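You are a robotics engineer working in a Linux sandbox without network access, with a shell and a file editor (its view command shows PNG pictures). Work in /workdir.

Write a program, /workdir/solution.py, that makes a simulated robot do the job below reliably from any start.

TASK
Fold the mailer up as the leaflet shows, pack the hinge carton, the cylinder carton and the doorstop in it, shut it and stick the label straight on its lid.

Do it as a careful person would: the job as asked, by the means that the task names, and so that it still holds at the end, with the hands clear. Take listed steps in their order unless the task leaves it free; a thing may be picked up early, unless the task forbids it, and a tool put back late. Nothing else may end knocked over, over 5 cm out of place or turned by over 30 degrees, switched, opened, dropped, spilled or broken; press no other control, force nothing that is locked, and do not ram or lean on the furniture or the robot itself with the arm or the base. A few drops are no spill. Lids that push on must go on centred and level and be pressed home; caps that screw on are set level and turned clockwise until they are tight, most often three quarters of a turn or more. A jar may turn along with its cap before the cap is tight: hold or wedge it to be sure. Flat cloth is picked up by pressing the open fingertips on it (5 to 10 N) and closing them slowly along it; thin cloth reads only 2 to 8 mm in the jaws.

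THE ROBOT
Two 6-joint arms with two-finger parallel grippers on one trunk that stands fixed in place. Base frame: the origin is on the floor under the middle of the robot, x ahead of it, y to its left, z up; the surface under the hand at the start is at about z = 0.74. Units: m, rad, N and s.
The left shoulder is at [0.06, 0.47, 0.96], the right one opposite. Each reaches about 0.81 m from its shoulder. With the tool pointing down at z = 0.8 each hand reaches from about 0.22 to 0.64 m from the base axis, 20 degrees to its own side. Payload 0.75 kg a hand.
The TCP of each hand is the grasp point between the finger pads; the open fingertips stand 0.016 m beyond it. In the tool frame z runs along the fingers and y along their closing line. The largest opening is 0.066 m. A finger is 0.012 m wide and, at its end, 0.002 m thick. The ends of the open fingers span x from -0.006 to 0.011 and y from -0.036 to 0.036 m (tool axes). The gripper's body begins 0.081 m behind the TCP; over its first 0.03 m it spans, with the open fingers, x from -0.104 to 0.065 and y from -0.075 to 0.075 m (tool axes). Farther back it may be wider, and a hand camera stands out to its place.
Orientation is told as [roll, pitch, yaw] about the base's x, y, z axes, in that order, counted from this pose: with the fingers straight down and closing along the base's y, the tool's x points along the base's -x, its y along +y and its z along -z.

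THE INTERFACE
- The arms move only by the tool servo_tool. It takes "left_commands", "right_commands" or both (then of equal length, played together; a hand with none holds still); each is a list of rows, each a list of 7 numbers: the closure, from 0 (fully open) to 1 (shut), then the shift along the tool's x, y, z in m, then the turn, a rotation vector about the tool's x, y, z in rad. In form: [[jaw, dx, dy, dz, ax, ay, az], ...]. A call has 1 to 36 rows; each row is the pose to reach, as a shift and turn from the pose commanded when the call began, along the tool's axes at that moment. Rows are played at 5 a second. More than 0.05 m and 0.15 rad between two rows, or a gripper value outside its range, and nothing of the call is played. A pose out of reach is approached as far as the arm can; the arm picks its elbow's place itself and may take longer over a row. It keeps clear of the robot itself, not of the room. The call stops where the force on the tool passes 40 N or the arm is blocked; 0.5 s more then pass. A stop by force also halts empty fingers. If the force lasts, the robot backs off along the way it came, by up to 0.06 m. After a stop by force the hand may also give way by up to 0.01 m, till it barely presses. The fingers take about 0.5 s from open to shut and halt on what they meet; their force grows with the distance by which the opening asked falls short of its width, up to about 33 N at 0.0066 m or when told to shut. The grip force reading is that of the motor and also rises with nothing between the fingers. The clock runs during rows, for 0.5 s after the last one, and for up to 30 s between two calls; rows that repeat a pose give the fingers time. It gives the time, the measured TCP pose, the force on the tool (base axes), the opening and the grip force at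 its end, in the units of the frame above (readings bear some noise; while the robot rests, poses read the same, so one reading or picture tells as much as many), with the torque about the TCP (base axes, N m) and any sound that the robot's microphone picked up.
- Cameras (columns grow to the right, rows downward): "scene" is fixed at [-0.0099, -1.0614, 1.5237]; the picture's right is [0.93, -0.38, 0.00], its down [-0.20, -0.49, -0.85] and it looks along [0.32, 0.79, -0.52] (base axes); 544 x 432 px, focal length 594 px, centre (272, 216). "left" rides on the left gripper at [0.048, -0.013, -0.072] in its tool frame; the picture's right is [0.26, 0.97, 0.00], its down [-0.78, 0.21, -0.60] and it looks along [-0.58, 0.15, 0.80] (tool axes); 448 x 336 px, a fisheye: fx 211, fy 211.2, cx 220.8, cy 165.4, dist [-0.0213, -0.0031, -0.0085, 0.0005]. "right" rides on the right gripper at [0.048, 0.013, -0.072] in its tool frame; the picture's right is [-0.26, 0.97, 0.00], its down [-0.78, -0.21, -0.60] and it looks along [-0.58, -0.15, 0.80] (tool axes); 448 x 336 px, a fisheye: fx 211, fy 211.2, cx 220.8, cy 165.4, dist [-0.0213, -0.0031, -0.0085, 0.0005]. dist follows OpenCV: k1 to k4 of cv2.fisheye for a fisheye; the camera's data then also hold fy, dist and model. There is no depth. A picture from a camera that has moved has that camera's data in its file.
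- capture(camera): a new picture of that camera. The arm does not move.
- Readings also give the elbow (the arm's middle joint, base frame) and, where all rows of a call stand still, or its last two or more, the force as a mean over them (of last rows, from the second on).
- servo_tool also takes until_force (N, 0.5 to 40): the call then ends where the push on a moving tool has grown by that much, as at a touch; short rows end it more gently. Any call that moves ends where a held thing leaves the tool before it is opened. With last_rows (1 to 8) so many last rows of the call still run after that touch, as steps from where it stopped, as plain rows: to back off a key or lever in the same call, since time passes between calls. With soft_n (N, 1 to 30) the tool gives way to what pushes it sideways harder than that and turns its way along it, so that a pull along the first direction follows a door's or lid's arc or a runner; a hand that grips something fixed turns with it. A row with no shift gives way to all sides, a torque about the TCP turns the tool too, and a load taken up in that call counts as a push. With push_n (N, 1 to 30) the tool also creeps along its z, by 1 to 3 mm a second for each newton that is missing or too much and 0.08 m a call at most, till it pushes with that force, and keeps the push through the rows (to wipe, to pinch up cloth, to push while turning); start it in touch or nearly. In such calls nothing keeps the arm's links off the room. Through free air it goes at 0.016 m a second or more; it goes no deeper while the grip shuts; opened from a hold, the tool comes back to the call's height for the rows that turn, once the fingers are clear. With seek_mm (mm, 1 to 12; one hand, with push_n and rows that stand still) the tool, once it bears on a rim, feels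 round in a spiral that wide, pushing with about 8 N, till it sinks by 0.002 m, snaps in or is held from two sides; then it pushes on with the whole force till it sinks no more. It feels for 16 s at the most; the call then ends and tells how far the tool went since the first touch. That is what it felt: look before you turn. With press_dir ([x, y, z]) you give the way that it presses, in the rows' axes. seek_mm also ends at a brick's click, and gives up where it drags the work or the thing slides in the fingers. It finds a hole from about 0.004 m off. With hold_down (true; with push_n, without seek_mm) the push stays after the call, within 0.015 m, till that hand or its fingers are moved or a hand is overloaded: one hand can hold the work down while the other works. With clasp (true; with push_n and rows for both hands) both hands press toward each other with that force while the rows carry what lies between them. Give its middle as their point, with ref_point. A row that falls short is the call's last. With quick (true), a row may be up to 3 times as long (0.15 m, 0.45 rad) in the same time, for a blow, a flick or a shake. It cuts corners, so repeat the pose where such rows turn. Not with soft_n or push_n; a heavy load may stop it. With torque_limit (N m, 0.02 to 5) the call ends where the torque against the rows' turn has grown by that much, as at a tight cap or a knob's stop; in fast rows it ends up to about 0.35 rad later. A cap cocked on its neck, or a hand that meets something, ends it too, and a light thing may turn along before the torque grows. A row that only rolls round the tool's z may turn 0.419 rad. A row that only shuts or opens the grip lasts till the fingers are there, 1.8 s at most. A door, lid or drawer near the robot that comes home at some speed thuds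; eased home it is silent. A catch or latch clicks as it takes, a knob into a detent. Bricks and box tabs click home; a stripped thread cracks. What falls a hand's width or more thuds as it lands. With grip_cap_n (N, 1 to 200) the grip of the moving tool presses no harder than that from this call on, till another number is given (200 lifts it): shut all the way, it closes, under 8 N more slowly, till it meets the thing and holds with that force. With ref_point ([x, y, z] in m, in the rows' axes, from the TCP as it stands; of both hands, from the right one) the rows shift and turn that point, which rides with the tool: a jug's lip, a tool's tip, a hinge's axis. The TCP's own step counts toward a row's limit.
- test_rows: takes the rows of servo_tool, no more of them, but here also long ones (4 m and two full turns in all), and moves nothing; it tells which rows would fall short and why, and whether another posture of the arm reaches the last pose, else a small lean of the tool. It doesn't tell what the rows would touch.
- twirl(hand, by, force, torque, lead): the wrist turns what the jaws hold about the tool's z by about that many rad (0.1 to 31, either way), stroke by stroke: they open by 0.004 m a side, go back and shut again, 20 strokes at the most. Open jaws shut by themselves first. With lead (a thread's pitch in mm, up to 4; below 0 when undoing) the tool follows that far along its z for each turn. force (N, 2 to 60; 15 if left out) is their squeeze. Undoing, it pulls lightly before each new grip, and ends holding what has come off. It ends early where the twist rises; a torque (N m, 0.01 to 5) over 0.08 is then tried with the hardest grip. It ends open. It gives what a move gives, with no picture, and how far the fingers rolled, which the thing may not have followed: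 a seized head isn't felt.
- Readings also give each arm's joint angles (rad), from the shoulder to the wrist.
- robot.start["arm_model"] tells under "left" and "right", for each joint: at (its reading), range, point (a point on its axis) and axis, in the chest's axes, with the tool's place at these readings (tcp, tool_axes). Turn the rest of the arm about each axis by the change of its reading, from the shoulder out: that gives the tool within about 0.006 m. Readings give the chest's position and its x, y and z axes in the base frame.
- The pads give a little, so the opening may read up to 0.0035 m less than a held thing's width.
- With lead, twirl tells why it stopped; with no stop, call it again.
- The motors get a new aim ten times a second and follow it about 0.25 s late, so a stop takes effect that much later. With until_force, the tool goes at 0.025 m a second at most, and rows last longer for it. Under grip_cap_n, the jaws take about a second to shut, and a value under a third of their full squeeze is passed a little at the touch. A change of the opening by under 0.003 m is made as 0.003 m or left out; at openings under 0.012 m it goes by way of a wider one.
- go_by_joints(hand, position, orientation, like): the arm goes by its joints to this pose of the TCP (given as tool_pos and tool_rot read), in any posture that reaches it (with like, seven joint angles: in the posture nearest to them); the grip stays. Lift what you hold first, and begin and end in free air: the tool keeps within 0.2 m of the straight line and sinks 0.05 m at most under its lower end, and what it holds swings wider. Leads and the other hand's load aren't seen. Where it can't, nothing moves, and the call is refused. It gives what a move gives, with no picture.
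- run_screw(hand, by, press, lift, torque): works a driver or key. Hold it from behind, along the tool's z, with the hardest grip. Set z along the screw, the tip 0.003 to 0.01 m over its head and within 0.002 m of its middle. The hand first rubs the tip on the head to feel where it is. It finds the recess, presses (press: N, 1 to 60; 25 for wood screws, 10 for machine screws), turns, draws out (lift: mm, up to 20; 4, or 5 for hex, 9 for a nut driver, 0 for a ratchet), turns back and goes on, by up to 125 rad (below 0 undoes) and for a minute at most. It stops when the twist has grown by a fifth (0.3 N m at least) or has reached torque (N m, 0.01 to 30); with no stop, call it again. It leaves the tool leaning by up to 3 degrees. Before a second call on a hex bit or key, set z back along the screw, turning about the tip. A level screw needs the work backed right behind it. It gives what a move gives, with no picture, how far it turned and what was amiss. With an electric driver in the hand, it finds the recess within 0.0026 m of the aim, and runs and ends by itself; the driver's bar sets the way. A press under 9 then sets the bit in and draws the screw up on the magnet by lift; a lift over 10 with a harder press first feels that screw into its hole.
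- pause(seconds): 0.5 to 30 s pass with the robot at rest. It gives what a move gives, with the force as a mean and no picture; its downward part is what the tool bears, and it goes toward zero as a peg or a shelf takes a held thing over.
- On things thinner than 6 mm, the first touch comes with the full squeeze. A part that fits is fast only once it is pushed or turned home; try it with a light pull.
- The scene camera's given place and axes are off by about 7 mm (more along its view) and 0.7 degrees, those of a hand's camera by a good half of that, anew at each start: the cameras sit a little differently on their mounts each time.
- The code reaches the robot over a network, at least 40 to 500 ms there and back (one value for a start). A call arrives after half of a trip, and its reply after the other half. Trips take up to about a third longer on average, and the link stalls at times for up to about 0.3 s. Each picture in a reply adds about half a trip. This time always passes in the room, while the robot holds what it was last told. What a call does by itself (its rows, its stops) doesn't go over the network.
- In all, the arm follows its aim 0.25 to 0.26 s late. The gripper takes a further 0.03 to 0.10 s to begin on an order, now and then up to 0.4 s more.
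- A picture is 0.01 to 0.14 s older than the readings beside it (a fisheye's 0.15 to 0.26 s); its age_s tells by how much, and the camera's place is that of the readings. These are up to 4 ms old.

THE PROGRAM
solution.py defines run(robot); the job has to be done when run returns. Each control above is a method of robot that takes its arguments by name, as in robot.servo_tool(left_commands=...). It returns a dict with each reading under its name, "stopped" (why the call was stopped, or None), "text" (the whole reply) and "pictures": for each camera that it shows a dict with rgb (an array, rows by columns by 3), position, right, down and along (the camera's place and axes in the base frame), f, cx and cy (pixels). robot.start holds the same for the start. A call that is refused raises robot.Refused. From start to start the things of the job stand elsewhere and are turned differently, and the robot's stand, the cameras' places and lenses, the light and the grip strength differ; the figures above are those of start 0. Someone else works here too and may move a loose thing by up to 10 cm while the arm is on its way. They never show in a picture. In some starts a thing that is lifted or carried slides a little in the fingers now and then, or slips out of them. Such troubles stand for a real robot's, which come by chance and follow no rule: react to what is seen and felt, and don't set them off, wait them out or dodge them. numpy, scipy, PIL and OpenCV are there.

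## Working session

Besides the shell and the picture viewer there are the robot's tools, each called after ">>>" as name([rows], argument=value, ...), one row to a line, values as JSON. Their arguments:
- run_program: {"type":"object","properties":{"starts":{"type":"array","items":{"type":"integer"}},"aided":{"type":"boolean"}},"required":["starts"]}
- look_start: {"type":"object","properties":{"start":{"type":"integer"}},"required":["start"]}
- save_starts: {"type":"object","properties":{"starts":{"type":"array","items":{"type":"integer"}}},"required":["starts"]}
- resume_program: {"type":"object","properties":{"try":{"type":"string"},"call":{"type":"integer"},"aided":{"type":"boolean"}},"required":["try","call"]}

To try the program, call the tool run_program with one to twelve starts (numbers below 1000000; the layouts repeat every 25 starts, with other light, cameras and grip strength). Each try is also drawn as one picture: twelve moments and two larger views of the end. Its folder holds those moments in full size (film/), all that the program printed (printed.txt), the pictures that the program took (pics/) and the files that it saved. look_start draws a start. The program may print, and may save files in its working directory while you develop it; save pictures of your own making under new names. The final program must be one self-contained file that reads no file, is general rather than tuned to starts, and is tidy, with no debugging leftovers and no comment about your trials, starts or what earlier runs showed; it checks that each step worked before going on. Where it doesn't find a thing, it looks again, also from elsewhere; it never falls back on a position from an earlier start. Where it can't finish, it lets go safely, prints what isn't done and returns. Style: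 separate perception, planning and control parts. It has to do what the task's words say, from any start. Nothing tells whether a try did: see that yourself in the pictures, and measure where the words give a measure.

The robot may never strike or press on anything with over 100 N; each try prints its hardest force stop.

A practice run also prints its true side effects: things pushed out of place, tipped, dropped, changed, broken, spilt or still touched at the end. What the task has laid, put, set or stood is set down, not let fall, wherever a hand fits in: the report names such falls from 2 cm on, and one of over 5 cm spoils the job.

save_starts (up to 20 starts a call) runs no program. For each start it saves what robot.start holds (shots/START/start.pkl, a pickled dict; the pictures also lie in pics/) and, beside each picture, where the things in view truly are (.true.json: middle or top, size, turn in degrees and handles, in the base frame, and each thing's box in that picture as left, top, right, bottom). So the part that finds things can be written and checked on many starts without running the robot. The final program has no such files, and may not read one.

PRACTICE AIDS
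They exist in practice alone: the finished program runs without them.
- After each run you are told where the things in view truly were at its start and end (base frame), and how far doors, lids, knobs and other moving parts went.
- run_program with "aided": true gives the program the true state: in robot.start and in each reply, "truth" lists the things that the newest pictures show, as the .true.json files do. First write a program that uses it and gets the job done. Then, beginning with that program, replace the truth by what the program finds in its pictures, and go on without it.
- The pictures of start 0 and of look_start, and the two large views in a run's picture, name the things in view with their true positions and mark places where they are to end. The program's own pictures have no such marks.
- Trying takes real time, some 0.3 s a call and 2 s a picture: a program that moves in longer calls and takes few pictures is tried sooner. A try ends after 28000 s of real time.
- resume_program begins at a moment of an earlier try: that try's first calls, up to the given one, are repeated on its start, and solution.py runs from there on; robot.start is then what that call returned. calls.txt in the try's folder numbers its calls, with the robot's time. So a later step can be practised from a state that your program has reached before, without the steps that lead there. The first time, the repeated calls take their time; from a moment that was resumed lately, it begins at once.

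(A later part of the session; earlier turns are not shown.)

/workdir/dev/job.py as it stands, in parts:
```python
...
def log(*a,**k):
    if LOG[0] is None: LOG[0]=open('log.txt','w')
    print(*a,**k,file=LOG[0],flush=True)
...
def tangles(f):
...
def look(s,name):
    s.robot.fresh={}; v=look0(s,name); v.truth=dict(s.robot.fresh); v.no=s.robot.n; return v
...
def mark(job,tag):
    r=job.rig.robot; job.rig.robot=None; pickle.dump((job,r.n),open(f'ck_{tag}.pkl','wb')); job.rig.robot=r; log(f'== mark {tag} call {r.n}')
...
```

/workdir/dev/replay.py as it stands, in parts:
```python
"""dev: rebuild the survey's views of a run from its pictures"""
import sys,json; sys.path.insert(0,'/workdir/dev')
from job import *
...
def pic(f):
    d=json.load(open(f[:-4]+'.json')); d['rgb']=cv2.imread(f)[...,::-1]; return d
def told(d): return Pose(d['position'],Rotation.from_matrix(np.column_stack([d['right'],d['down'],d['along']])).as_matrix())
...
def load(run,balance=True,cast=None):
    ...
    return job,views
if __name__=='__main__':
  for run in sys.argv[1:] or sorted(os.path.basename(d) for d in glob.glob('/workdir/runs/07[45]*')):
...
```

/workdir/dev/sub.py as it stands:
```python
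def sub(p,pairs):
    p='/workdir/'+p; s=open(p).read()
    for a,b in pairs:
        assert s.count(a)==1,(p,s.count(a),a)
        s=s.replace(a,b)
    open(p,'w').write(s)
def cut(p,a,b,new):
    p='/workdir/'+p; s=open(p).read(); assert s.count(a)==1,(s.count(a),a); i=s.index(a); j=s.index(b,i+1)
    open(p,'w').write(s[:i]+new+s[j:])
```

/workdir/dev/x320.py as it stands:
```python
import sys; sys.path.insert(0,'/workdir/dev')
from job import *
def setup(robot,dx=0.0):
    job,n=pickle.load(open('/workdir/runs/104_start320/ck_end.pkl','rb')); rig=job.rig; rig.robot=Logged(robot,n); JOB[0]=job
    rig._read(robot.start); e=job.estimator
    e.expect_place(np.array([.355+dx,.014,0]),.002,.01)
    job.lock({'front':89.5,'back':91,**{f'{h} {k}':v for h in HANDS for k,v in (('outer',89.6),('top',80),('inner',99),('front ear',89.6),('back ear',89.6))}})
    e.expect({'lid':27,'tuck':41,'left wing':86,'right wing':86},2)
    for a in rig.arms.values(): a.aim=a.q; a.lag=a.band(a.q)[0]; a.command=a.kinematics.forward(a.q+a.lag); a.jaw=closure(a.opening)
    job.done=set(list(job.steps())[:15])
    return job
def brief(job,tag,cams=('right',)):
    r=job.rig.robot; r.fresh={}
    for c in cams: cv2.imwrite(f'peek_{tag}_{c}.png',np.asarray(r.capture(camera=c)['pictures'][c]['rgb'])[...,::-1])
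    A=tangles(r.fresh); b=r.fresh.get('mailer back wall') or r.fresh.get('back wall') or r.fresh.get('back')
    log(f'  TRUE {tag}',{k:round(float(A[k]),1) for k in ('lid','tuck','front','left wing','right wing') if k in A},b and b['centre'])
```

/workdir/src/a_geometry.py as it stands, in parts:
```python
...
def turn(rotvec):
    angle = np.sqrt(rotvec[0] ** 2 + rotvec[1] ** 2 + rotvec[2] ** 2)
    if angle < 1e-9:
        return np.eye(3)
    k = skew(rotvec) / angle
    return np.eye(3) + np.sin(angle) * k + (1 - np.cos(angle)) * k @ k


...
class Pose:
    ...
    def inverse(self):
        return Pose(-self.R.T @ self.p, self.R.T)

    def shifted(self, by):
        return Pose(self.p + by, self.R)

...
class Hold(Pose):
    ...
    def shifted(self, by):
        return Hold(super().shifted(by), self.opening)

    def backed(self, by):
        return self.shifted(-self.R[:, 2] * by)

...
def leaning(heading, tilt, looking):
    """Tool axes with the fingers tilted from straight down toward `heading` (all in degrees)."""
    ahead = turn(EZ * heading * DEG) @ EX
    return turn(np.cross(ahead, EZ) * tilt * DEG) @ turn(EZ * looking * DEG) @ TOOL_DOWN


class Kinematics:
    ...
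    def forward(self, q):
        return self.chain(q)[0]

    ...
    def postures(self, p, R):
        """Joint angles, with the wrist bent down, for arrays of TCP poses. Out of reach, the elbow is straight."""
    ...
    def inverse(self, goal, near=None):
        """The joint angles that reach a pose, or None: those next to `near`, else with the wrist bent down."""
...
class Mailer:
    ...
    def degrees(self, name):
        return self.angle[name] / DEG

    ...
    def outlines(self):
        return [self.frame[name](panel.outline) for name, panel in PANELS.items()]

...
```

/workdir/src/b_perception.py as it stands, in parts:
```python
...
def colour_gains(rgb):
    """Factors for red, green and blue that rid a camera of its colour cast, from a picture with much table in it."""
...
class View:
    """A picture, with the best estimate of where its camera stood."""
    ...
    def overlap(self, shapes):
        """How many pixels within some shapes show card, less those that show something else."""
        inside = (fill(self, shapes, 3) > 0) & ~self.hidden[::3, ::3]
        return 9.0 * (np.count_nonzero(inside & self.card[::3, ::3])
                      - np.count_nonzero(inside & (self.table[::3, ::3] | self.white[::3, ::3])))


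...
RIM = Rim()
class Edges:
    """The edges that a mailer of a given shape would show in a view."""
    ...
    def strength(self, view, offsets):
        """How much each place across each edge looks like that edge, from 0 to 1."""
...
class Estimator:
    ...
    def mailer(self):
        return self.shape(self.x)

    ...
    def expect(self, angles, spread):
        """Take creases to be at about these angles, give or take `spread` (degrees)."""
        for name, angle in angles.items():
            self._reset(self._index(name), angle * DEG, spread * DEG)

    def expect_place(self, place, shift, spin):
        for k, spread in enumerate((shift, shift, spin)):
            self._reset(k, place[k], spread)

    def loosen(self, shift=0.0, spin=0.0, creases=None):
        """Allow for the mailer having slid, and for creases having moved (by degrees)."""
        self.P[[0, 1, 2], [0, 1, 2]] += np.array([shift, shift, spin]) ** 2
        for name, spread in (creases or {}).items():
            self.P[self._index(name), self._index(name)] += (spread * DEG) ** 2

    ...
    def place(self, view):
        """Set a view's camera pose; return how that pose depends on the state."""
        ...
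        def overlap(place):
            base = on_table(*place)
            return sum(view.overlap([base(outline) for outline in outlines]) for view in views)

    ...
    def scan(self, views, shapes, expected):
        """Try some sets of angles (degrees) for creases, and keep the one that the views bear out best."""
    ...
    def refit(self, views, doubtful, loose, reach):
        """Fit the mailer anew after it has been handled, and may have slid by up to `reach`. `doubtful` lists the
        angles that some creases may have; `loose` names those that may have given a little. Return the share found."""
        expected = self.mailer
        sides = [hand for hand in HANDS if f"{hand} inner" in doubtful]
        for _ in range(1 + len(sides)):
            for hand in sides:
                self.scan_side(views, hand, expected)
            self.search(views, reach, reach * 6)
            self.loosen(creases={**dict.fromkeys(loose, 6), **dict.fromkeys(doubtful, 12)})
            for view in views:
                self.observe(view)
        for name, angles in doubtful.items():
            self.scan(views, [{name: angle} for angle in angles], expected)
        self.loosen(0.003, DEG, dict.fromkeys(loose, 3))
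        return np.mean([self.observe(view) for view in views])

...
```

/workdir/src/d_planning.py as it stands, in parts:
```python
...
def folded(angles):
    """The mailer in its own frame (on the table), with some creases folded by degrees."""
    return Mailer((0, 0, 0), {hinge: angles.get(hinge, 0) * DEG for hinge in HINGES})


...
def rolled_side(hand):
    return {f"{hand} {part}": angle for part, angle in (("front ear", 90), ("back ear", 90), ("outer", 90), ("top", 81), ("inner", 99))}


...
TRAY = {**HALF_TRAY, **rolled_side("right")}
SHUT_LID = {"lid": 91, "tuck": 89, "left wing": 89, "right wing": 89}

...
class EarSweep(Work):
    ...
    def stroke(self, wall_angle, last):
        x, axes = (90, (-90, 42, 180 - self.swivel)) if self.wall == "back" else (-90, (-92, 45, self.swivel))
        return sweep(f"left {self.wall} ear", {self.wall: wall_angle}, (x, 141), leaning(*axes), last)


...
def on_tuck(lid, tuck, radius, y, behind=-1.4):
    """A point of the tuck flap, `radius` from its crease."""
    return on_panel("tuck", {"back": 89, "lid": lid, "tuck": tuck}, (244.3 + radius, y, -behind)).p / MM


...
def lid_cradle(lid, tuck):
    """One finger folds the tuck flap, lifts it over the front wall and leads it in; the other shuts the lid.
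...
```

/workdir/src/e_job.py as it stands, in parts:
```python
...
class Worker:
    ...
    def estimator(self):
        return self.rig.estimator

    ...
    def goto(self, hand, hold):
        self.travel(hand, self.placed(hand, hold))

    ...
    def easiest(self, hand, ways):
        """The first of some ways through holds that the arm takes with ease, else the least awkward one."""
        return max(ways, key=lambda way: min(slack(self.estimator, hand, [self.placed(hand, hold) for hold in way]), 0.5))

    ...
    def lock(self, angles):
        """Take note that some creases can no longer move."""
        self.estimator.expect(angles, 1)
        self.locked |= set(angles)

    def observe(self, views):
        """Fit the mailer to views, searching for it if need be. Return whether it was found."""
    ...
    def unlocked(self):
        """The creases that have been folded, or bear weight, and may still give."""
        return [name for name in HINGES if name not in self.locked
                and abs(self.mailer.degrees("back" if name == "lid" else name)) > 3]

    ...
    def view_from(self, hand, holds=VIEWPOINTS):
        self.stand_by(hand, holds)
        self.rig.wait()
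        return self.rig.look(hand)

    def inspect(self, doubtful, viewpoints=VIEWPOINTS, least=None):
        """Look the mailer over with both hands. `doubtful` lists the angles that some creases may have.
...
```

```bash
cd /workdir && cat > tmp/r320.py <<'E'
import sys; sys.path.insert(0,'/workdir/dev')
from replay import *
D='/workdir/runs/103_start320/pics/'
def fresh():
    job=pickle.load(open('/workdir/runs/104_start320/ck_end.pkl','rb'))[0]; e=job.estimator
    e.expect_place(np.array([.355,.014,0]),.002,.01)
    job.lock({'front':89.5,'back':91,**{f'{h} {k}':v for h in HANDS for k,v in (('outer',89.6),('top',80),('inner',99),('front ear',89.6),('back ear',89.6))}})
    e.expect({'lid':27,'tuck':42,'left wing':86,'right wing':86},2); return job
j0=pickle.load(open('/workdir/runs/104_start320/ck_0.pkl','rb'))[0]
def q_of(name):
    h=name.split('_')[1]; K=j0.rig.arms[h].kinematics; M=K.forward(j0.rig.arms[h].q).inverse()@told(pic(D+f'000_{h}.png')); t=told(pic(D+name+'.png'))@M.inverse(); return K.postures(t.p,t.R)
def view(name,other):
    h=name.split('_')[1]; return View(h,pic(D+name+'.png'),{h:q_of(name),OTHER[h]:q_of(other)},dict(left=.06,right=.06),colour_gains(pic(D+f'000_{h}.png')['rgb']))
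def show(job,tag,s): m=job.mailer; print(tag,round(s,2),np.round(m.place*[1e3,1e3,57.3],1),{k:round(m.degrees(k)) for k in ('lid','tuck','left wing','right wing')})
def span(a,b): return np.arange(min(a,b)-10,max(a,b)+15,5)
if __name__=='__main__':
    job=fresh(); e=job.estimator; e.expect({'lid':27,'tuck':42},6)
    V=[view('527_left','530_right'),view('530_right','527_left')]
    show(job,'inspect',e.refit(V,{'lid':span(0,27),'tuck':span(0,42)},job.unlocked(),.012))
    e.loosen(.003,.015,dict.fromkeys(job.unlocked(),2)); show(job,'see',e.observe(view('533_right','527_left')))
    for V in ([view('541_left','544_right'),view('544_right','541_left')],[view('547_left','544_right'),view('551_right','547_left')]):
        job=fresh(); e=job.estimator; e.expect(SHUT_LID,2); e.expect({'lid':91,'tuck':89},6); t=time.time()
        show(job,'shut?',e.refit(V,{'lid':span(27,91),'tuck':span(42,89)},job.unlocked(),.012)); print(time.time()-t)
    cv2.imwrite('/workdir/tmp/v.png',np.vstack([np.hstack([cv2.imread(D+n+'.png') for n in r]) for r in (('527_left','530_right','533_right'),('541_left','544_right','547_left'))]))
E
python tmp/r320.py
```

```text
inspect 0.78 [356.6  13.6  -0.8] {'lid': 27, 'tuck': 42, 'left wing': 86, 'right wing': 86}
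see 0.78 [355.9  14.7  -0.7] {'lid': 27, 'tuck': 42, 'left wing': 86, 'right wing': 86}
shut? 0.71 [355.7  15.   -0.8] {'lid': 102, 'tuck': 87, 'left wing': 89, 'right wing': 89}
0.8589484691619873
shut? 0.81 [356.2  14.8  -0.8] {'lid': 50, 'tuck': 33, 'left wing': 88, 'right wing': 88}
0.9305586814880371
```

View /workdir/tmp/v.png

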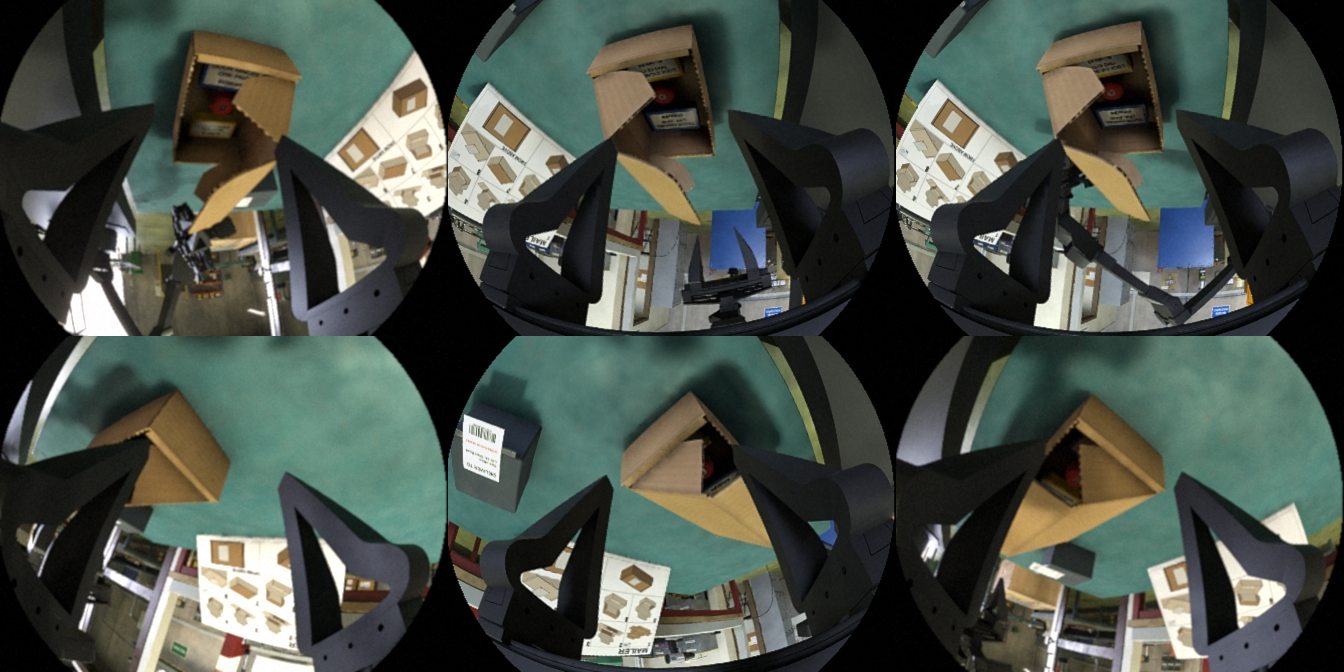

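```bash
cd /workdir && sed -n 14,135p src/c_control.py; sed -n 40,66p src/e_job.py; grep -n "^VIEWPOINTS" -A3 src/d_planning.py
```

```text
    """Holds a row apart along waypoints, at `speed` m/s and `spin` rad/s at most."""
    holds = [start] + list(waypoints)
    seconds = [max(*np.divide(a.gap(b), (speed, spin)), abs(a.opening - b.opening) / speed) + 1e-6
               for a, b in zip(holds[:-1], holds[1:])]
    clock = np.r_[0, np.cumsum(seconds)]
    rows = []
    for t in np.linspace(0, clock[-1], int(np.ceil(clock[-1] * 5)) + 1)[1:]:
        k = min(np.searchsorted(clock, t) - 1, len(seconds) - 1)
        rows.append(holds[k].toward(holds[k + 1], (t - clock[k]) / seconds[k]))
    return rows


class Arm:
    """One arm's readings and commands. Its joints trail their commands by sag and friction,
    so each command leads the aim by the `lag` expected for the way the joint is moving."""

    FRICTION = np.array([2.5, 6.0, 6.7, 1.5, 3.5, 3.0]) * 1e-3

    def __init__(self, hand, kinematics):
        self.hand, self.kinematics = hand, kinematics
        self.q = self.aim = kinematics.home
        self.trim = np.zeros(6)
        self.lag = self.band(self.q)[0] * 0.7
        self.command = kinematics.forward(self.aim + self.lag)
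        self.jaw, self.opening, self.force, self.touching = OPEN, MAX_OPENING, np.zeros(3), False

    def read(self, reply):
        self.q = np.array(reply[f"{self.hand}_joint angles"])[Kinematics.JOINTS]
        self.opening = reply[f"{self.hand}_opening"]
        self.force = np.array(reply[f"{self.hand}_force"])

    def band(self, q):
        """The middle and the half width of the lag of each joint."""
        pose, points, _ = self.kinematics.chain(q)
        lever = np.linalg.norm((0.55 * pose.p + 0.45 * points[4] - points[1])[:2])
        shoulder = np.eye(6)[1] * lever
        return -0.046 * shoulder, self.FRICTION + 0.025 * shoulder

    def start_from_reading(self):
        """Outside contact, take the arm to be where it reads."""
        if not self.touching:
            self.aim, self.lag = self.q, self.aim + self.lag - self.q

    def slackened(self):
        """The robot has dropped its command for one that keeps the arm where it is."""
        self.command = self.kinematics.forward(self.q + self.band(self.q)[0])

    def stopped(self):
        self.aim, self.lag = self.q, self.band(self.q)[0]
        self.slackened()

    def arrived(self):
        """Learn from where a free move ended. A wide miss means that the command is not the one in mind."""
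        if self.kinematics.forward(self.aim).gap(self.kinematics.forward(self.q))[0] > 9 * MM:
            self.aim, self.command = self.q, self.kinematics.forward(self.q + self.lag)
        self.trim = self.trim + 0.25 * (self.aim - self.q).clip(-0.01, 0.01)

    def lead(self, aim):
        """Advance the aim by one row; return the pose to command for it."""
        middle, half = self.band(aim)
        step = aim - self.aim
        settled = 1 - np.exp(-np.abs(step) / 0.004)
        self.lag = self.lag + (middle + self.trim + np.sign(step) * half - self.lag) * settled
        self.aim = aim
        return self.kinematics.forward(aim + self.lag)


class Rig:
    """The robot, moved in terms of where its fingertips truly are."""

    ROWS = 36

    def __init__(self, robot):
        self.robot = robot
        chest = np.array(robot.start["chest position"]).round(3)
        self.arms = {hand: Arm(hand, Kinematics(robot.start["arm_model"][hand], chest)) for hand in HANDS}
        self.gains = {name: colour_gains(data["rgb"]) for name, data in robot.start["pictures"].items()}
        self.estimator, self.heard = None, ""
        self.reset_calibration()
        self._read(robot.start)

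    def reset_calibration(self):
        self.estimator = Estimator({hand: arm.kinematics for hand, arm in self.arms.items()})

    def _read(self, reply):
        for arm in self.arms.values():
            arm.read(reply)
        self.heard += " ".join(line for line in reply["text"].splitlines() if "sound" in line or "heard" in line)

    def tip(self, hand):
        return Hold(self.estimator.tip(hand, self.arms[hand].q), self.arms[hand].opening)

    def aim(self, hand):
        return Hold(self.estimator.tip(hand, self.arms[hand].aim), (1 - self.arms[hand].jaw) * MAX_OPENING)

    def pressing(self, hand, hold, newtons):
        """The hold to aim at so that fingertips which touch at `hold` press down with a force."""
        lever = np.linalg.norm((hold.p - self.arms[hand].kinematics.points[1])[:2])
        return hold.shifted(-EZ * newtons * lever ** 2 / 0.32 * MM)

    def felt(self, hand, height):
        """Take note that the fingertips rest on something at a known height."""
        hold = self.tip(hand)
        lowest = hold(np.vstack(gripper_parts(hold.opening)))[:, 2].min()
        self.estimator.raise_arm(hand, np.clip(height - lowest, -4 * MM, 4 * MM))

    def view(self, name, data):
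        view = View(name, data, {hand: arm.q for hand, arm in self.arms.items()},
                    {hand: arm.opening for hand, arm in self.arms.items()}, self.gains[name])
        self.estimator.place(view)
        return view

    def look(self, name):
        return self.view(name, self.robot.capture(camera=name)["pictures"][name])

    def wait(self, seconds=0.5):
        self._read(self.robot.pause(seconds=seconds))

    def joint_path(self, hand, poses, q=None):
        """Joint readings along a path, or None if the arm cannot follow it smoothly."""
        q, path = self.arms[hand].aim if q is None else q, []
        for pose in poses:
                          *self.fixed, *map(thing_cloud, self.loose(load and load.thing))], bool(load))

    def travel(self, hand, goal):
        """Take a hand through free air to a hold in the base frame."""
        arm, end = self.rig.arms[hand], self.estimator.joints_for(hand, goal)
        if end is None:
            raise Setback(f"the {hand} arm cannot reach {np.round(goal.p, 3)}")
        obstacles, loaded = self.obstacles(hand), bool(self.load[hand])
        openings = arm.opening, arm.opening if loaded else goal.opening
        for margin in (0.022, 0.012, 0.005):
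            route = find_route(self.estimator, hand, arm.q, end, openings, obstacles, margin)
            if route:
                return self.check(self.rig.follow(hand, route, 0.0 if loaded else goal.opening, carrying=loaded))
        raise Setback(f"the {hand} hand finds no free way to {np.round(goal.p, 3)}")

    def goto(self, hand, hold):
        self.travel(hand, self.placed(hand, hold))

    def move(self, hand, holds, speed=0.14, newtons=0, **options):
        """Take a hand straight through holds in the base frame, bearing down with a force if one is given."""
        if newtons:
            holds, options["touching"] = [self.rig.pressing(hand, hold, newtons) for hold in holds], True
        self.check(self.rig.move({hand: holds}, speed, **options))

    def stroke(self, hand, holds, speed=0.14, newtons=0, **options):
        self.move(hand, [self.placed(hand, hold) for hold in holds], speed, newtons, **options)

283:VIEWPOINTS = [at((-45, 150, 160), leaning(-70, 15, -60)), at((-60, 190, 120), leaning(-60, 30, -40)),
284-              at((0, 200, 150), leaning(-90, 20, -100))]
285-PADS = [resting(at((x, y, 0), leaning(-55, tilt, looking)), 2.8) for tilt in (0, 18)
286-        for x, y in ((0, 125), (0, 165), (35, 135), (30, 200), (-20, 75), (95, 128), (190, 112)) for looking in (-20, 20, -60)]
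```

```bash
cd /workdir && for f in runs/0[6-9]*/log.txt; do grep "shut_lid.* r at" $f | head -1 | sed "s|.* r at|$(basename $(dirname $f)) at|"; done | tail -50; sed -n 135,218p src/c_control.py
```

```text
070_start0 at[-44.  19.  81.] off[3. 3. 5.] o39.8 Fz3
071_start10 at[-46.  18.  79.] off[0. 2. 4.] o39.3 Fz3
071_start13 at[-46.  19.  80.] off[0. 3. 5.] o39.0 Fz2
071_start21 at[-44.  17.  78.] off[2. 1. 3.] o39.1 Fz2
074_start1 at[-46.  16.  79.] off[ 1. -0.  4.] o40.0 Fz4
074_start17 at[-46.  16.  78.] off[ 1. -0.  3.] o38.9 Fz2
074_start18 at[-46.  16.  75.] off[0. 0. 0.] o39.2 Fz3
074_start2 at[-44.  18.  82.] off[2. 2. 7.] o38.9 Fz3
074_start23 at[-47.  19.  81.] off[-0.  3.  6.] o40.8 Fz3
074_start9 at[-44.  17.  79.] off[3. 1. 4.] o40.0 Fz2
075_start103 at[-45.  18.  80.] off[1. 2. 5.] o40.0 Fz3
075_start105 at[-45.  17.  80.] off[2. 1. 5.] o39.6 Fz3
075_start106 at[-45.  17.  79.] off[2. 1. 4.] o38.9 Fz2
075_start108 at[-47.  16.  78.] off[-0.  0.  3.] o40.3 Fz2
075_start114 at[-46.  18.  80.] off[1. 2. 5.] o40.0 Fz4
075_start115 at[-45.  17.  78.] off[1. 1. 2.] o38.8 Fz3
095_start126 at[-46.  19.  81.] off[1. 3. 6.] o39.7 Fz3
095_start135 at[-46.  18.  78.] off[0. 2. 3.] o40.3 Fz2
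095_start136 at[-46.  19.  79.] off[0. 3. 4.] o38.9 Fz2
095_start137 at[-48.  18.  78.] off[-2.  2.  3.] o39.6 Fz2
095_start141 at[-47.  17.  78.] off[-1.  1.  3.] o39.8 Fz3
095_start142 at[-45.  16.  77.] off[2. 0. 2.] o40.3 Fz3
095_start144 at[-45.  17.  78.] off[2. 1. 3.] o39.3 Fz2
095_start145 at[-46.  16.  78.] off[-0.  0.  3.] o40.5 Fz3
095_start148 at[-46.  17.  80.] off[1. 1. 5.] o39.6 Fz4
        for pose in poses:
            q = self.estimator.joints_for(hand, pose, q)
            if q is None or q[2] < 0.25:
                return None
            path.append(q)
        return path

    def play(self, tracks, rest=0, carrying=False, **options):
        """Play one hold a row for each hand in `tracks`, then `rest` still rows.
        Return why the robot stopped early, or None."""
        count = max(len(track) for track in tracks.values()) + rest
        plans = {}
        for hand, track in tracks.items():
            path = self.joint_path(hand, track)
            if path is None:
                raise Setback(f"the {hand} arm cannot reach {np.round(track[-1].p, 3)}")
            plan = [(q, closure(hold.opening)) for q, hold in zip(path, track)]
            plans[hand] = plan + plan[-1:] * (count - len(plan))
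        steps = [{hand: (self.arms[hand].lead(plan[k][0]), plan[k][1]) for hand, plan in plans.items()}
                 for k in range(count)]
        ends = {hand: (self.arms[hand].aim, self.arms[hand].lag) for hand in plans}
        while steps:
            steps = self._spread(steps)
            stop = self._send(steps[:self.ROWS], options)
            if stop and (carrying or SLIPPED not in stop):
                return stop
            row = re.search(r"row (\d+)", stop or "")
            steps = steps[int(row.group(1)) if row else self.ROWS:] or steps[-1:] * bool(stop)
        for hand, end in ends.items():
            arm = self.arms[hand]
            arm.aim, arm.lag = end
            if not arm.touching and count > 3:
                arm.arrived()
        return None

    def _spread(self, goals):
        """Steps through some goals, from the poses now commanded, none longer than a row may be."""
        steps = []
        for goal in goals:
            last = {hand: steps[-1][hand][0] if steps else self.arms[hand].command for hand in goal}
            gaps = np.array([last[hand].gap(pose) for hand, (pose, _) in goal.items()])
            pieces = int((gaps / (0.048, 0.145)).max()) + 1
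            steps += [{hand: (last[hand].toward(pose, (k + 1) / pieces), jaw) for hand, (pose, jaw) in goal.items()}
                      for k in range(pieces)]
        return steps

    def _call(self, steps, options):
        commands = {}
        for hand in steps[0]:
            moves = [(self.arms[hand].command.inverse() @ step[hand][0], step[hand][1]) for step in steps]
            commands[f"{hand}_commands"] = [[float(jaw), *move.p.tolist(), *rotvec(move.R).tolist()]
                                            for move, jaw in moves]
        try:
            reply = self.robot.servo_tool(**commands, **options)
        except self.robot.Refused as refusal:
            for hand in steps[0]:
                self.arms[hand].aim = self.arms[hand].q
            raise Setback(f"a move was refused: {refusal}") from None
        for hand, (pose, jaw) in steps[-1].items():
            self.arms[hand].command, self.arms[hand].jaw = pose, jaw
        self._read(reply)
        return reply

    def _send(self, steps, options):
        """Make one call. A stop slackens the idle hand too, which then has to bear down again."""
        reply = self._call(steps, options)
        stop = reply["stopped"] or next((line for line in reply["text"].splitlines() if "out of reach" in line), None)
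        for arm in self.arms.values():
            if arm.hand in steps[0]:
                if stop:
                    arm.stopped()
            elif reply["stopped"]:
                self._restore(arm)
        return stop

    def _restore(self, arm):
        wanted = arm.command
        for _ in range(3):
            arm.slackened()
            steps = [{arm.hand: (arm.command.toward(wanted, share), arm.jaw)} for share in (0.5, 1)]
            if not self._call(self._spread(steps), {})["stopped"]:
                return
        arm.stopped()
```

```bash
cd /workdir && python - <<'E'
import sys; sys.path.insert(0,'dev')
from sub import sub
sub('src/b_perception.py',[('''        sides = [hand for hand in HANDS if f"{hand} inner" in doubtful]
''','''        if "tuck" in doubtful:
            self.scan(views, [{"lid": lid, "tuck": tuck} for lid in doubtful["lid"] for tuck in doubtful["tuck"][::2]], expected)
        sides = [hand for hand in HANDS if f"{hand} inner" in doubtful]
''')])
E
python tmp/r320.py; cat > tmp/rlid.py <<'E'
import sys; sys.path.insert(0,'/workdir/dev')
from replay import *
for f in sorted(glob.glob('/workdir/runs/0[79]*/obs_*.pkl')):
    if os.path.getsize(f)<3e5 or int(f[-8:-4])<380: continue
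    try: views,prior,e,who,ok=pickle.load(open(f,'rb'))
    except Exception: continue
    if not who.startswith('inspect') or not hasattr(e,'args') or 'tuck' not in e.args[0]: continue
    old=e.mailer; e.x,e.P=prior[0].copy(),prior[1].copy(); s=e.refit(views,*e.args); m=e.mailer; T={}
    for v in views: T.update(v.truth or {})
    A=tangles(T)
    print(f[14:-4],who[7:15],f'{s:.2f}',*[f"{k} {old.degrees(k):.0f}>{m.degrees(k):.0f}/{A.get(k,np.nan):.0f}" for k in ('lid','tuck')],np.round((m.place-old.place)*[1e3,1e3,57]),flush=True)
E
time python tmp/rlid.py
```

```text
inspect 0.78 [356.7  13.6  -0.8] {'lid': 27, 'tuck': 42, 'left wing': 86, 'right wing': 86}
see 0.78 [355.9  14.7  -0.7] {'lid': 27, 'tuck': 42, 'left wing': 86, 'right wing': 86}
shut? 0.71 [355.7  15.   -0.8] {'lid': 102, 'tuck': 87, 'left wing': 89, 'right wing': 89}
2.2331793308258057
shut? 0.81 [356.1  14.8  -0.8] {'lid': 50, 'tuck': 38, 'left wing': 87, 'right wing': 88}
2.4346892833709717
095_start126/obs_0479 fold_tuc 0.78 lid 28>28/26 tuck 42>42/42 [-0. -0.  0.]
095_start126/obs_0493 shut_lid 0.88 lid 90>90/90 tuck 85>85/89 [ 0. -0. -0.]
095_start135/obs_0454 fold_tuc 0.78 lid 27>27/26 tuck 43>43/43 [-0.  0.  0.]
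095_start135/obs_0468 shut_lid 0.85 lid 98>98/91 tuck 81>81/88 [-0.  0. -0.]
095_start136/obs_0504 fold_tuc 0.73 lid 28>28/27 tuck 45>45/44 [-0.  0.  0.]
095_start136/obs_0518 shut_lid 0.88 lid 97>91/91 tuck 80>85/88 [-0.  0. -0.]
095_start137/obs_0484 fold_tuc 0.77 lid 28>28/27 tuck 43>43/43 [ 0. -0.  0.]
095_start137/obs_0498 shut_lid 0.85 lid 97>97/91 tuck 81>81/89 [ 0.  0. -0.]
095_start141/obs_0472 fold_tuc 0.75 lid 28>28/27 tuck 43>43/43 [0. 0. 0.]
095_start141/obs_0486 shut_lid 0.86 lid 93>92/91 tuck 84>85/88 [0. 0. 0.]
095_start142/obs_0446 fold_tuc 0.75 lid 28>28/27 tuck 43>43/42 [ 0.  0. -0.]
095_start142/obs_0460 shut_lid 0.84 lid 91>91/91 tuck 88>88/88 [-0.  0.  0.]
095_start144/obs_0484 fold_tuc 0.74 lid 27>27/26 tuck 44>44/44 [-0. -0.  0.]
095_start144/obs_0498 shut_lid 0.81 lid 90>94/91 tuck 85>84/89 [0. 0. 0.]
095_start145/obs_0490 fold_tuc 0.81 lid 27>27/26 tuck 43>43/43 [-0. -0.  0.]
095_start145/obs_0504 shut_lid 0.87 lid 91>91/91 tuck 85>85/88 [-0. -0. -0.]
095_start148/obs_0489 fold_tuc 0.76 lid 28>28/26 tuck 44>44/43 [-0.  0.  0.]
095_start148/obs_0503 shut_lid 0.84 lid 94>92/91 tuck 89>89/89 [-0. -0. -0.]
real	0m39.435s
user	0m38.091s
sys	0m0.782s
```

```bash
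cd /workdir && sed -n '/    def overlap/,/^    def \|^class /p' src/b_perception.py | head -30; cat > tmp/r320b.py <<'E'
import sys; sys.path.insert(0,'/workdir/tmp')
from r320 import *
def parts(e,views,angles):
    m=e.mailer.folded(angles); o=[]
    for v in views:
        ed=Edges(m,v,RIM.moved_by[:,[HINGES.index(n) for n in angles]].any(1)); o+=[len(ed.index),(ed.strength(v,np.arange(-2.5,2.6,.5)).max(1)-.3).sum(),v.overlap(m.outlines())/60]
    return np.round(o,1)
np.set_printoptions(suppress=True)
ims=[]
for V in ([view('541_left','544_right'),view('544_right','541_left')],[view('547_left','544_right'),view('551_right','547_left')]):
    job=fresh(); e=job.estimator; e.expect(SHUT_LID,2)
    for v in V: e.place(v)
    for a in ((47,42),(52,42),(55,43),(57,42),(62,42),(87,89),(92,89),(102,87)): print(a,parts(e,V,dict(zip(('lid','tuck'),a))))
    for v in V:
        im=cv2.resize(np.ascontiguousarray(np.asarray(v.rgb).clip(0,255).astype(np.uint8)[...,::-1]),None,fx=2,fy=2); m=e.mailer.folded({'lid':55,'tuck':43}); ed=Edges(m,v)
        for p in ed.pixels: cv2.circle(im,(int(p[0]*2),int(p[1]*2)),1,(0,0,255),-1)
        ims.append(im[:520,100:800])
cv2.imwrite('/workdir/tmp/v.png',np.vstack([np.hstack(ims[:2]),np.hstack(ims[2:])]))
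E
python tmp/r320b.py
```

```text
    def overlap(self, shapes):
        """How many pixels within some shapes show card, less those that show something else."""
        inside = (fill(self, shapes, 3) > 0) & ~self.hidden[::3, ::3]
        return 9.0 * (np.count_nonzero(inside & self.card[::3, ::3])
                      - np.count_nonzero(inside & (self.table[::3, ::3] | self.white[::3, ::3])))


class Rim:
        def overlap(place):
            base = on_table(*place)
            return sum(view.overlap([base(outline) for outline in outlines]) for view in views)

        self.expect_place(climb(overlap, self.x[:3], np.array([shift, shift, spin]), 8, 36), 6 * MM, 2 * DEG)

    def scan(self, views, shapes, expected):
(47, 42) [ 26.   -4.1 118.  107.  -11.6 173.4]
(52, 42) [ 23.    0.8 123.4 156.   -4.2 173.4]
(55, 43) [ 33.   -0.8 123.8 160.   -8.9 170.4]
(57, 42) [ 35.   -2.6 122.6 156.  -10.6 167.7]
(62, 42) [ 44.  -10.1 117.6 143.  -11.7 157.8]
(87, 89) [112.  -11.  125.8  95.    5.6 161. ]
(92, 89) [ 57.   -3.  125.8  53.    5.7 161. ]
(102, 87) [ 35.    1.3 125.8  57.    3.7 161. ]
(47, 42) [ 99.   -5.5 189.6 105.  -10.9 173.7]
(52, 42) [161.   -9.5 190.2 155.   -5.9 173.1]
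(55, 43) [185.  -15.  187.5 161.   -9.7 170.4]
(57, 42) [182.  -17.7 185.  158.  -11.7 167.6]
(62, 42) [163.  -16.2 177.  143.  -12.3 157.5]
(87, 89) [ 98.    6.  171.4  97.    5.7 160.6]
(92, 89) [ 62.    5.2 171.4  53.    5.7 160.6]
(102, 87) [ 63.    3.6 171.4  56.    4.1 160.6]
```

View /workdir/tmp/v.png

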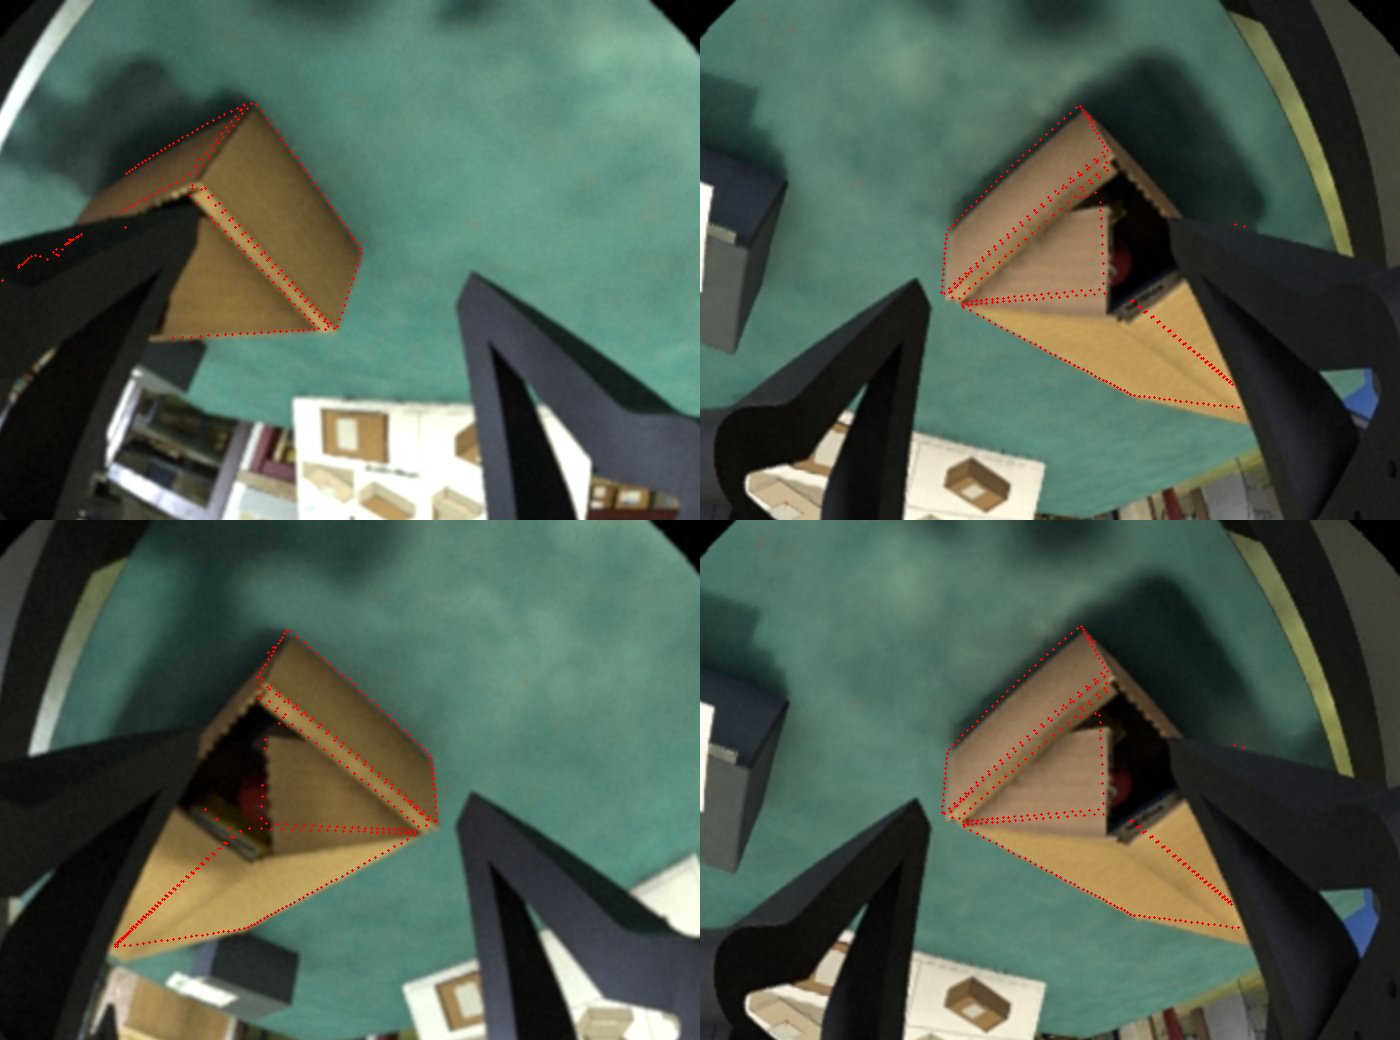

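```bash
cd /workdir && cat >> dev/x320.py <<'E'
def old_cradle(lid,tuck):
    axes=lambda tilt:turn(-EY*tilt*DEG)@leaning(-90,14,-90)
    both=lambda lid,tuck,radius,tilt,opening:at(on_tuck(lid,tuck,radius,-16,1),axes(tilt),opening,-1)
    first=both(lid,45,36,20,50)
    fold=[both(*row) for row in ((43,50,38,24,50),(51,60,38,28,50),(53,74,38,32,50),(54,90,38,36,50),(55,106,38,40,46),(56,122,38,42,38),(63,121,37,42,36),(69,114,33,42,36))]
    return [first.shifted(EZ*.02),first]+fold,lid_cradle(27,45)[1]
def cradle(job,plan,off=(0,0,0),steps=False):
    behind,backstop=job.easiest("left",BACKSTOPS); job.goto("left",behind); job.stroke("left",[backstop],0.04,touching=True,rest=1); job.see("right",0.003)
    fold,shut=plan(job.mailer.degrees("lid"),job.mailer.degrees("tuck")); fold,shut=[[h.shifted(np.array(off)*MM) for h in w] for w in (fold,shut)]
    job.goto("right",fold[0]); job.rig.heard=''
    if steps:
        for k,h in enumerate(fold[1:]+shut[:2]): job.stroke('right',[h],.04,touching=True); brief(job,f'{k}')
    else: job.stroke("right",fold[1:]+shut[:2],0.04,touching=True); brief(job,'folded')
    job.stroke("right",shut[2:],0.03,6,rest=2); job.stroke("right",[shut[2].backed(0.06)],0.06); brief(job,'left'); log('heard',job.rig.heard)
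    job.estimator.expect(SHUT_LID,2); job.stroke("left",[behind,behind.backed(0.06)],0.06)
def gallery(job,tag,points):
    out=[]
    for p in points: out.append([job.view_from(h,[p]) for h in HANDS]+[job.rig.look('scene')])
    pickle.dump((out,job.estimator),open(f'gal_{tag}.pkl','wb'))
E
cat > solution.py <<'E'
import sys; sys.path.insert(0,'/workdir/dev')
from x320 import *
def run(robot):
    job=setup(robot)
    job.inspect({},[TUCK_VIEW])
    cradle(job,old_cradle,(-9,0,-3))
    job.estimator.expect({'lid':50,'tuck':43},6)
    gallery(job,'open',VIEWPOINTS+[TUCK_VIEW]); mark(job,'open')
    job.inspect({'lid':np.arange(37,95,5),'tuck':np.arange(32,100,5)},[TUCK_VIEW])
    cradle(job,lid_cradle,steps=True)
    gallery(job,'shut',VIEWPOINTS+[TUCK_VIEW])
E
```

```text
(no output)
```

>>> resume_program(try="103_start320", call=478, aided=true)

```text
start 320: the program ran to its end; ended at 1081 s after 88 calls; force stops 0; side effects: none; picture: runs/109_start320/film.png
truly, at the start (base frame, m): mailer middle [0.316, 0.049, 0.741], turned -76.0 degrees; hinge carton middle [0.299, 0.436, 0.749], turned -178.0 degrees; mailer inside top [0.32, 0.05, 0.743], turned -76.0 degrees; cylinder carton middle [0.606, 0.296, 0.75], turned -104.0 degrees; doorstop middle [0.389, 0.311, 0.75], turned -89.0 degrees; label middle [0.463, -0.264, 0.815], turned -81.0 degrees; mailer right outer wall middle [0.348, -0.082, 0.741], turned to 0.0 degrees (shut 90.0, open 0.0); mailer back wall middle [0.407, 0.071, 0.741], turned to -0.0 degrees (shut 90.0, open 0.0); mailer right back ear middle [0.435, -0.053, 0.741], turned to 0.0 degrees (shut 90.0, open 0.0); mailer right wall top middle [0.356, -0.116, 0.741], turned to 0.0 degrees (shut 90.0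, open 0.0); mailer front wall middle [0.226, 0.027, 0.741], turned to 0.0 degrees (shut 90.0, open 0.0); mailer right front ear middle [0.257, -0.096, 0.741], turned to -0.0 degrees (shut 90.0, open 0.0); mailer right inner wall middle [0.364, -0.149, 0.741], turned to 0.0 degrees (shut 90.0, open 0.0); mailer lid middle [0.495, 0.092, 0.741], turned to -0.0 degrees (shut 90.0, open 0.0); mailer right lid wing middle [0.523, -0.02, 0.741], turned to 0.0 degrees (shut 90.0, open 0.0); mailer left outer wall middle [0.284, 0.18, 0.741], turned to 0.0 degrees (shut 90.0, open 0.0)
truly, at the end (base frame, m): label middle [0.463, -0.264, 0.815], turned -81.0 degrees; mailer right wall top middle [0.354, -0.085, 0.805], turned to 80.2 degrees (shut 90.0, open 0.0); mailer left wall top middle [0.357, 0.116, 0.805], turned to 80.3 degrees (shut 90.0, open 0.0); mailer right lid wing middle [0.355, -0.077, 0.779], turned to 89.1 degrees (shut 90.0, open 0.0); mailer left lid wing middle [0.357, 0.108, 0.779], turned to 89.1 degrees (shut 90.0, open 0.0); mailer right inner wall middle [0.354, -0.081, 0.775], turned to 99.0 degrees (shut 90.0, open 0.0); mailer right outer wall middle [0.354, -0.088, 0.773], turned to 89.6 degrees (shut 90.0, open 0.0); mailer left outer wall middle [0.357, 0.119, 0.773], turned to 89.6 degrees (shut 90.0, open 0.0); mailer left inner wall middle [0.356, 0.112, 0.775], turned to 99.0 degrees (shut 90.0, open 0.0); mailer lid middle [0.356, 0.016, 0.802], turned to 91.5 degrees (shut 90.0, open 0.0); mailer front wall middle [0.294, 0.016, 0.773], turned to 89.3 degrees (shut 90.0, open 0.0); mailer tuck flap middle [0.297, 0.016, 0.772], turned to 88.1 degrees (shut 90.0, open 0.0); label feeder middle [0.506, -0.257, 0.777], turned -81.0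 degrees
truly, parts that move: mailer right outer wall turns from 90 (shut) to 0 (open) degrees: 0 at the start, 0 to 89.6 on the way, 89.6 at the end; mailer back wall turns from 90 (shut) to 0 (open) degrees: -0 at the start, -0 to 91.1 on the way, 90.7 at the end; mailer right back ear turns from 90 (shut) to 0 (open) degrees: 0 at the start, 0 to 0 on the way, 0 at the end; mailer right wall top turns from 90 (shut) to 0 (open) degrees: 0 at the start, 0 to 80.2 on the way, 80.2 at the end; mailer front wall turns from 90 (shut) to 0 (open) degrees: 0 at the start, 0 to 89.4 on the way, 89.3 at the end; mailer right front ear turns from 90 (shut) to 0 (open) degrees: -0 at the start, -0 to 89.5 on the way, 89.5 at the end; mailer right inner wall turns from 90 (shut) to 0 (open) degrees: 0 at the start, 0 to 99 on the way, 99 at the end; mailer lid turns from 90 (shut) to 0 (open) degrees: -0 at the start, -0 to 91.5 on the way, 91.5 at the end
```

```bash
cd /workdir && cat runs/109_start320/log.txt | cut -c1-200; cat runs/109_start320/printed.txt | tail
```

```text
  [27]  lr 0.78 0.79 [356.  14.  -1.] d[ 0. -0.  0.] lid=28 tuck=41 Lw=87 Rw=87
    28 idle right moved [1. 1. 2.] Fz-2
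    29  l at[67. 28. 27.] off[ 2. -0. -6.] o54.0 Fz-6
  [30]  r 0.77 [355.  15.  -1.] d[-1.  1. -1.] lid=28 tuck=42 Lw=87 Rw=86
    32  r at[-52.  21.  78.] off[4. 5. 6.] o40.0 Fz3
    32 idle left moved [ 1. -1.  1.] Fz-4
  TRUE folded {'lid': 80.4, 'tuck': 97.4, 'front': 89.0, 'left wing': 88.8, 'right wing': 88.8} [0.417, 0.015, 0.773]
    34  r at[-53.  21.  64.] off[3. 5. 5.] o40.0 Fz4
  TRUE left {'lid': 91.5, 'tuck': 88.1, 'front': 89.2, 'left wing': 89.1, 'right wing': 89.1} [0.417, 0.015, 0.773]
heard 
    37 idle right moved [1. 0. 2.] Fz-4
    40 idle left moved [ 0. -0.  3.] Fz-4
    54 idle left moved [1. 0. 1.] Fz0
    58 idle right moved [2. 0. 1.] Fz-1
== mark open call 64
  [70]  lr 0.87 0.88 [355.  15.  -1.] lid=86/92 tuck=89 Lw=89 Rw=89
    72  l at[68. 29. 31.] off[ 3.  1. -2.] o54.0 Fz-6
  [73]  r 0.85 [355.  16.  -1.] lid=86/92 tuck=89 Lw=89 Rw=89
    75  r at[-40.  18.  84.] off[2. 2. 3.] o40.0 Fz4
  TRUE 0 {'lid': 91.5, 'tuck': 88.1, 'front': 89.3, 'left wing': 89.1, 'right wing': 89.1} [0.417, 0.015, 0.773]
    77  r at[-45.  18.  77.] off[1. 2. 2.] o40.0 Fz0
  TRUE 1 {'lid': 91.5, 'tuck': 88.1, 'front': 89.3, 'left wing': 89.1, 'right wing': 89.1} [0.417, 0.015, 0.773]
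    79  r at[-44.  18.  66.] off[3. 2. 4.] o40.0 Fz2
  TRUE left {'lid': 91.5, 'tuck': 88.1, 'front': 89.3, 'left wing': 89.1, 'right wing': 89.1} [0.417, 0.015, 0.773]
heard 
    85 idle left moved [1. 1. 1.] Fz-4
    92 idle left moved [-1.  1. -1.] Fz-3
    99 idle left moved [ 2. -1.  2.] Fz-0
```

```bash
cd /workdir && sed -i 's/cradle(job,old_cradle,(-9,0,-3))/cradle(job,old_cradle,(-7,0,-15))/' solution.py && sed -i 's/fold,shut=\[\[h.shifted(np.array(off)\*MM) for h in w\] for w in (fold,shut)\]/fold=[h.shifted(np.array(off)*MM) for h in fold]/' dev/x320.py && cp runs/109_start320/gal_shut.pkl tmp/gal_shut.pkl
```

```text
(no output)
```

>>> resume_program(try="103_start320", call=478, aided=true)

```text
start 320: the program ran to its end; ended at 1081 s after 88 calls; force stops 0; side effects: none; picture: runs/110_start320/film.png
truly, at the start (base frame, m): mailer middle [0.316, 0.049, 0.741], turned -76.0 degrees; hinge carton middle [0.299, 0.436, 0.749], turned -178.0 degrees; mailer inside top [0.32, 0.05, 0.743], turned -76.0 degrees; cylinder carton middle [0.606, 0.296, 0.75], turned -104.0 degrees; doorstop middle [0.389, 0.311, 0.75], turned -89.0 degrees; label middle [0.463, -0.264, 0.815], turned -81.0 degrees; mailer right outer wall middle [0.348, -0.082, 0.741], turned to 0.0 degrees (shut 90.0, open 0.0); mailer back wall middle [0.407, 0.071, 0.741], turned to -0.0 degrees (shut 90.0, open 0.0); mailer right back ear middle [0.435, -0.053, 0.741], turned to 0.0 degrees (shut 90.0, open 0.0); mailer right wall top middle [0.356, -0.116, 0.741], turned to 0.0 degrees (shut 90.0, open 0.0); mailer front wall middle [0.226, 0.027, 0.741], turned to 0.0 degrees (shut 90.0, open 0.0); mailer right front ear middle [0.257, -0.096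, 0.741], turned to -0.0 degrees (shut 90.0, open 0.0); mailer right inner wall middle [0.364, -0.149, 0.741], turned to 0.0 degrees (shut 90.0, open 0.0); mailer lid middle [0.495, 0.092, 0.741], turned to -0.0 degrees (shut 90.0, open 0.0); mailer right lid wing middle [0.523, -0.02, 0.741], turned to 0.0 degrees (shut 90.0, open 0.0); mailer left outer wall middle [0.284, 0.18, 0.741], turned to 0.0 degrees (shut 90.0, open 0.0)
truly, at the end (base frame, m): label middle [0.463, -0.264, 0.815], turned -81.0 degrees; mailer right wall top middle [0.356, -0.084, 0.805], turned to 80.2 degrees (shut 90.0, open 0.0); mailer left wall top middle [0.355, 0.116, 0.805], turned to 80.3 degrees (shut 90.0, open 0.0); mailer right lid wing middle [0.356, -0.077, 0.779], turned to 89.1 degrees (shut 90.0, open 0.0); mailer left lid wing middle [0.355, 0.108, 0.779], turned to 89.1 degrees (shut 90.0, open 0.0); mailer right inner wall middle [0.356, -0.081, 0.775], turned to 99.0 degrees (shut 90.0, open 0.0); mailer right outer wall middle [0.356, -0.088, 0.773], turned to 89.6 degrees (shut 90.0, open 0.0); mailer left outer wall middle [0.355, 0.119, 0.773], turned to 89.6 degrees (shut 90.0, open 0.0); mailer left inner wall middle [0.355, 0.112, 0.775], turned to 99.0 degrees (shut 90.0, open 0.0); mailer lid middle [0.356, 0.016, 0.802], turned to 91.2 degrees (shut 90.0, open 0.0); mailer front wall middle [0.293, 0.016, 0.773], turned to 89.3 degrees (shut 90.0, open 0.0); mailer tuck flap middle [0.296, 0.016, 0.772], turned to 88.4 degrees (shut 90.0, open 0.0); label feeder middle [0.506, -0.257, 0.777], turned -81.0 degrees
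truly, parts that move: mailer right outer wall turns from 90 (shut) to 0 (open) degrees: 0 at the start, 0 to 89.6 on the way, 89.6 at the end; mailer back wall turns from 90 (shut) to 0 (open) degrees: -0 at the start, -0 to 91.1 on the way, 91 at the end; mailer right back ear turns from 90 (shut) to 0 (open) degrees: 0 at the start, 0 to 0 on the way, 0 at the end; mailer right wall top turns from 90 (shut) to 0 (open) degrees: 0 at the start, 0 to 80.2 on the way, 80.2 at the end; mailer front wall turns from 90 (shut) to 0 (open) degrees: 0 at the start, 0 to 89.4 on the way, 89.3 at the end; mailer right front ear turns from 90 (shut) to 0 (open) degrees: -0 at the start, -0 to 89.5 on the way, 89.5 at the end; mailer right inner wall turns from 90 (shut) to 0 (open) degrees: 0 at the start, 0 to 99 on the way, 99 at the end; mailer lid turns from 90 (shut) to 0 (open) degrees: -0 at the start, -0 to 91.2 on the way, 91.2 at the end
```

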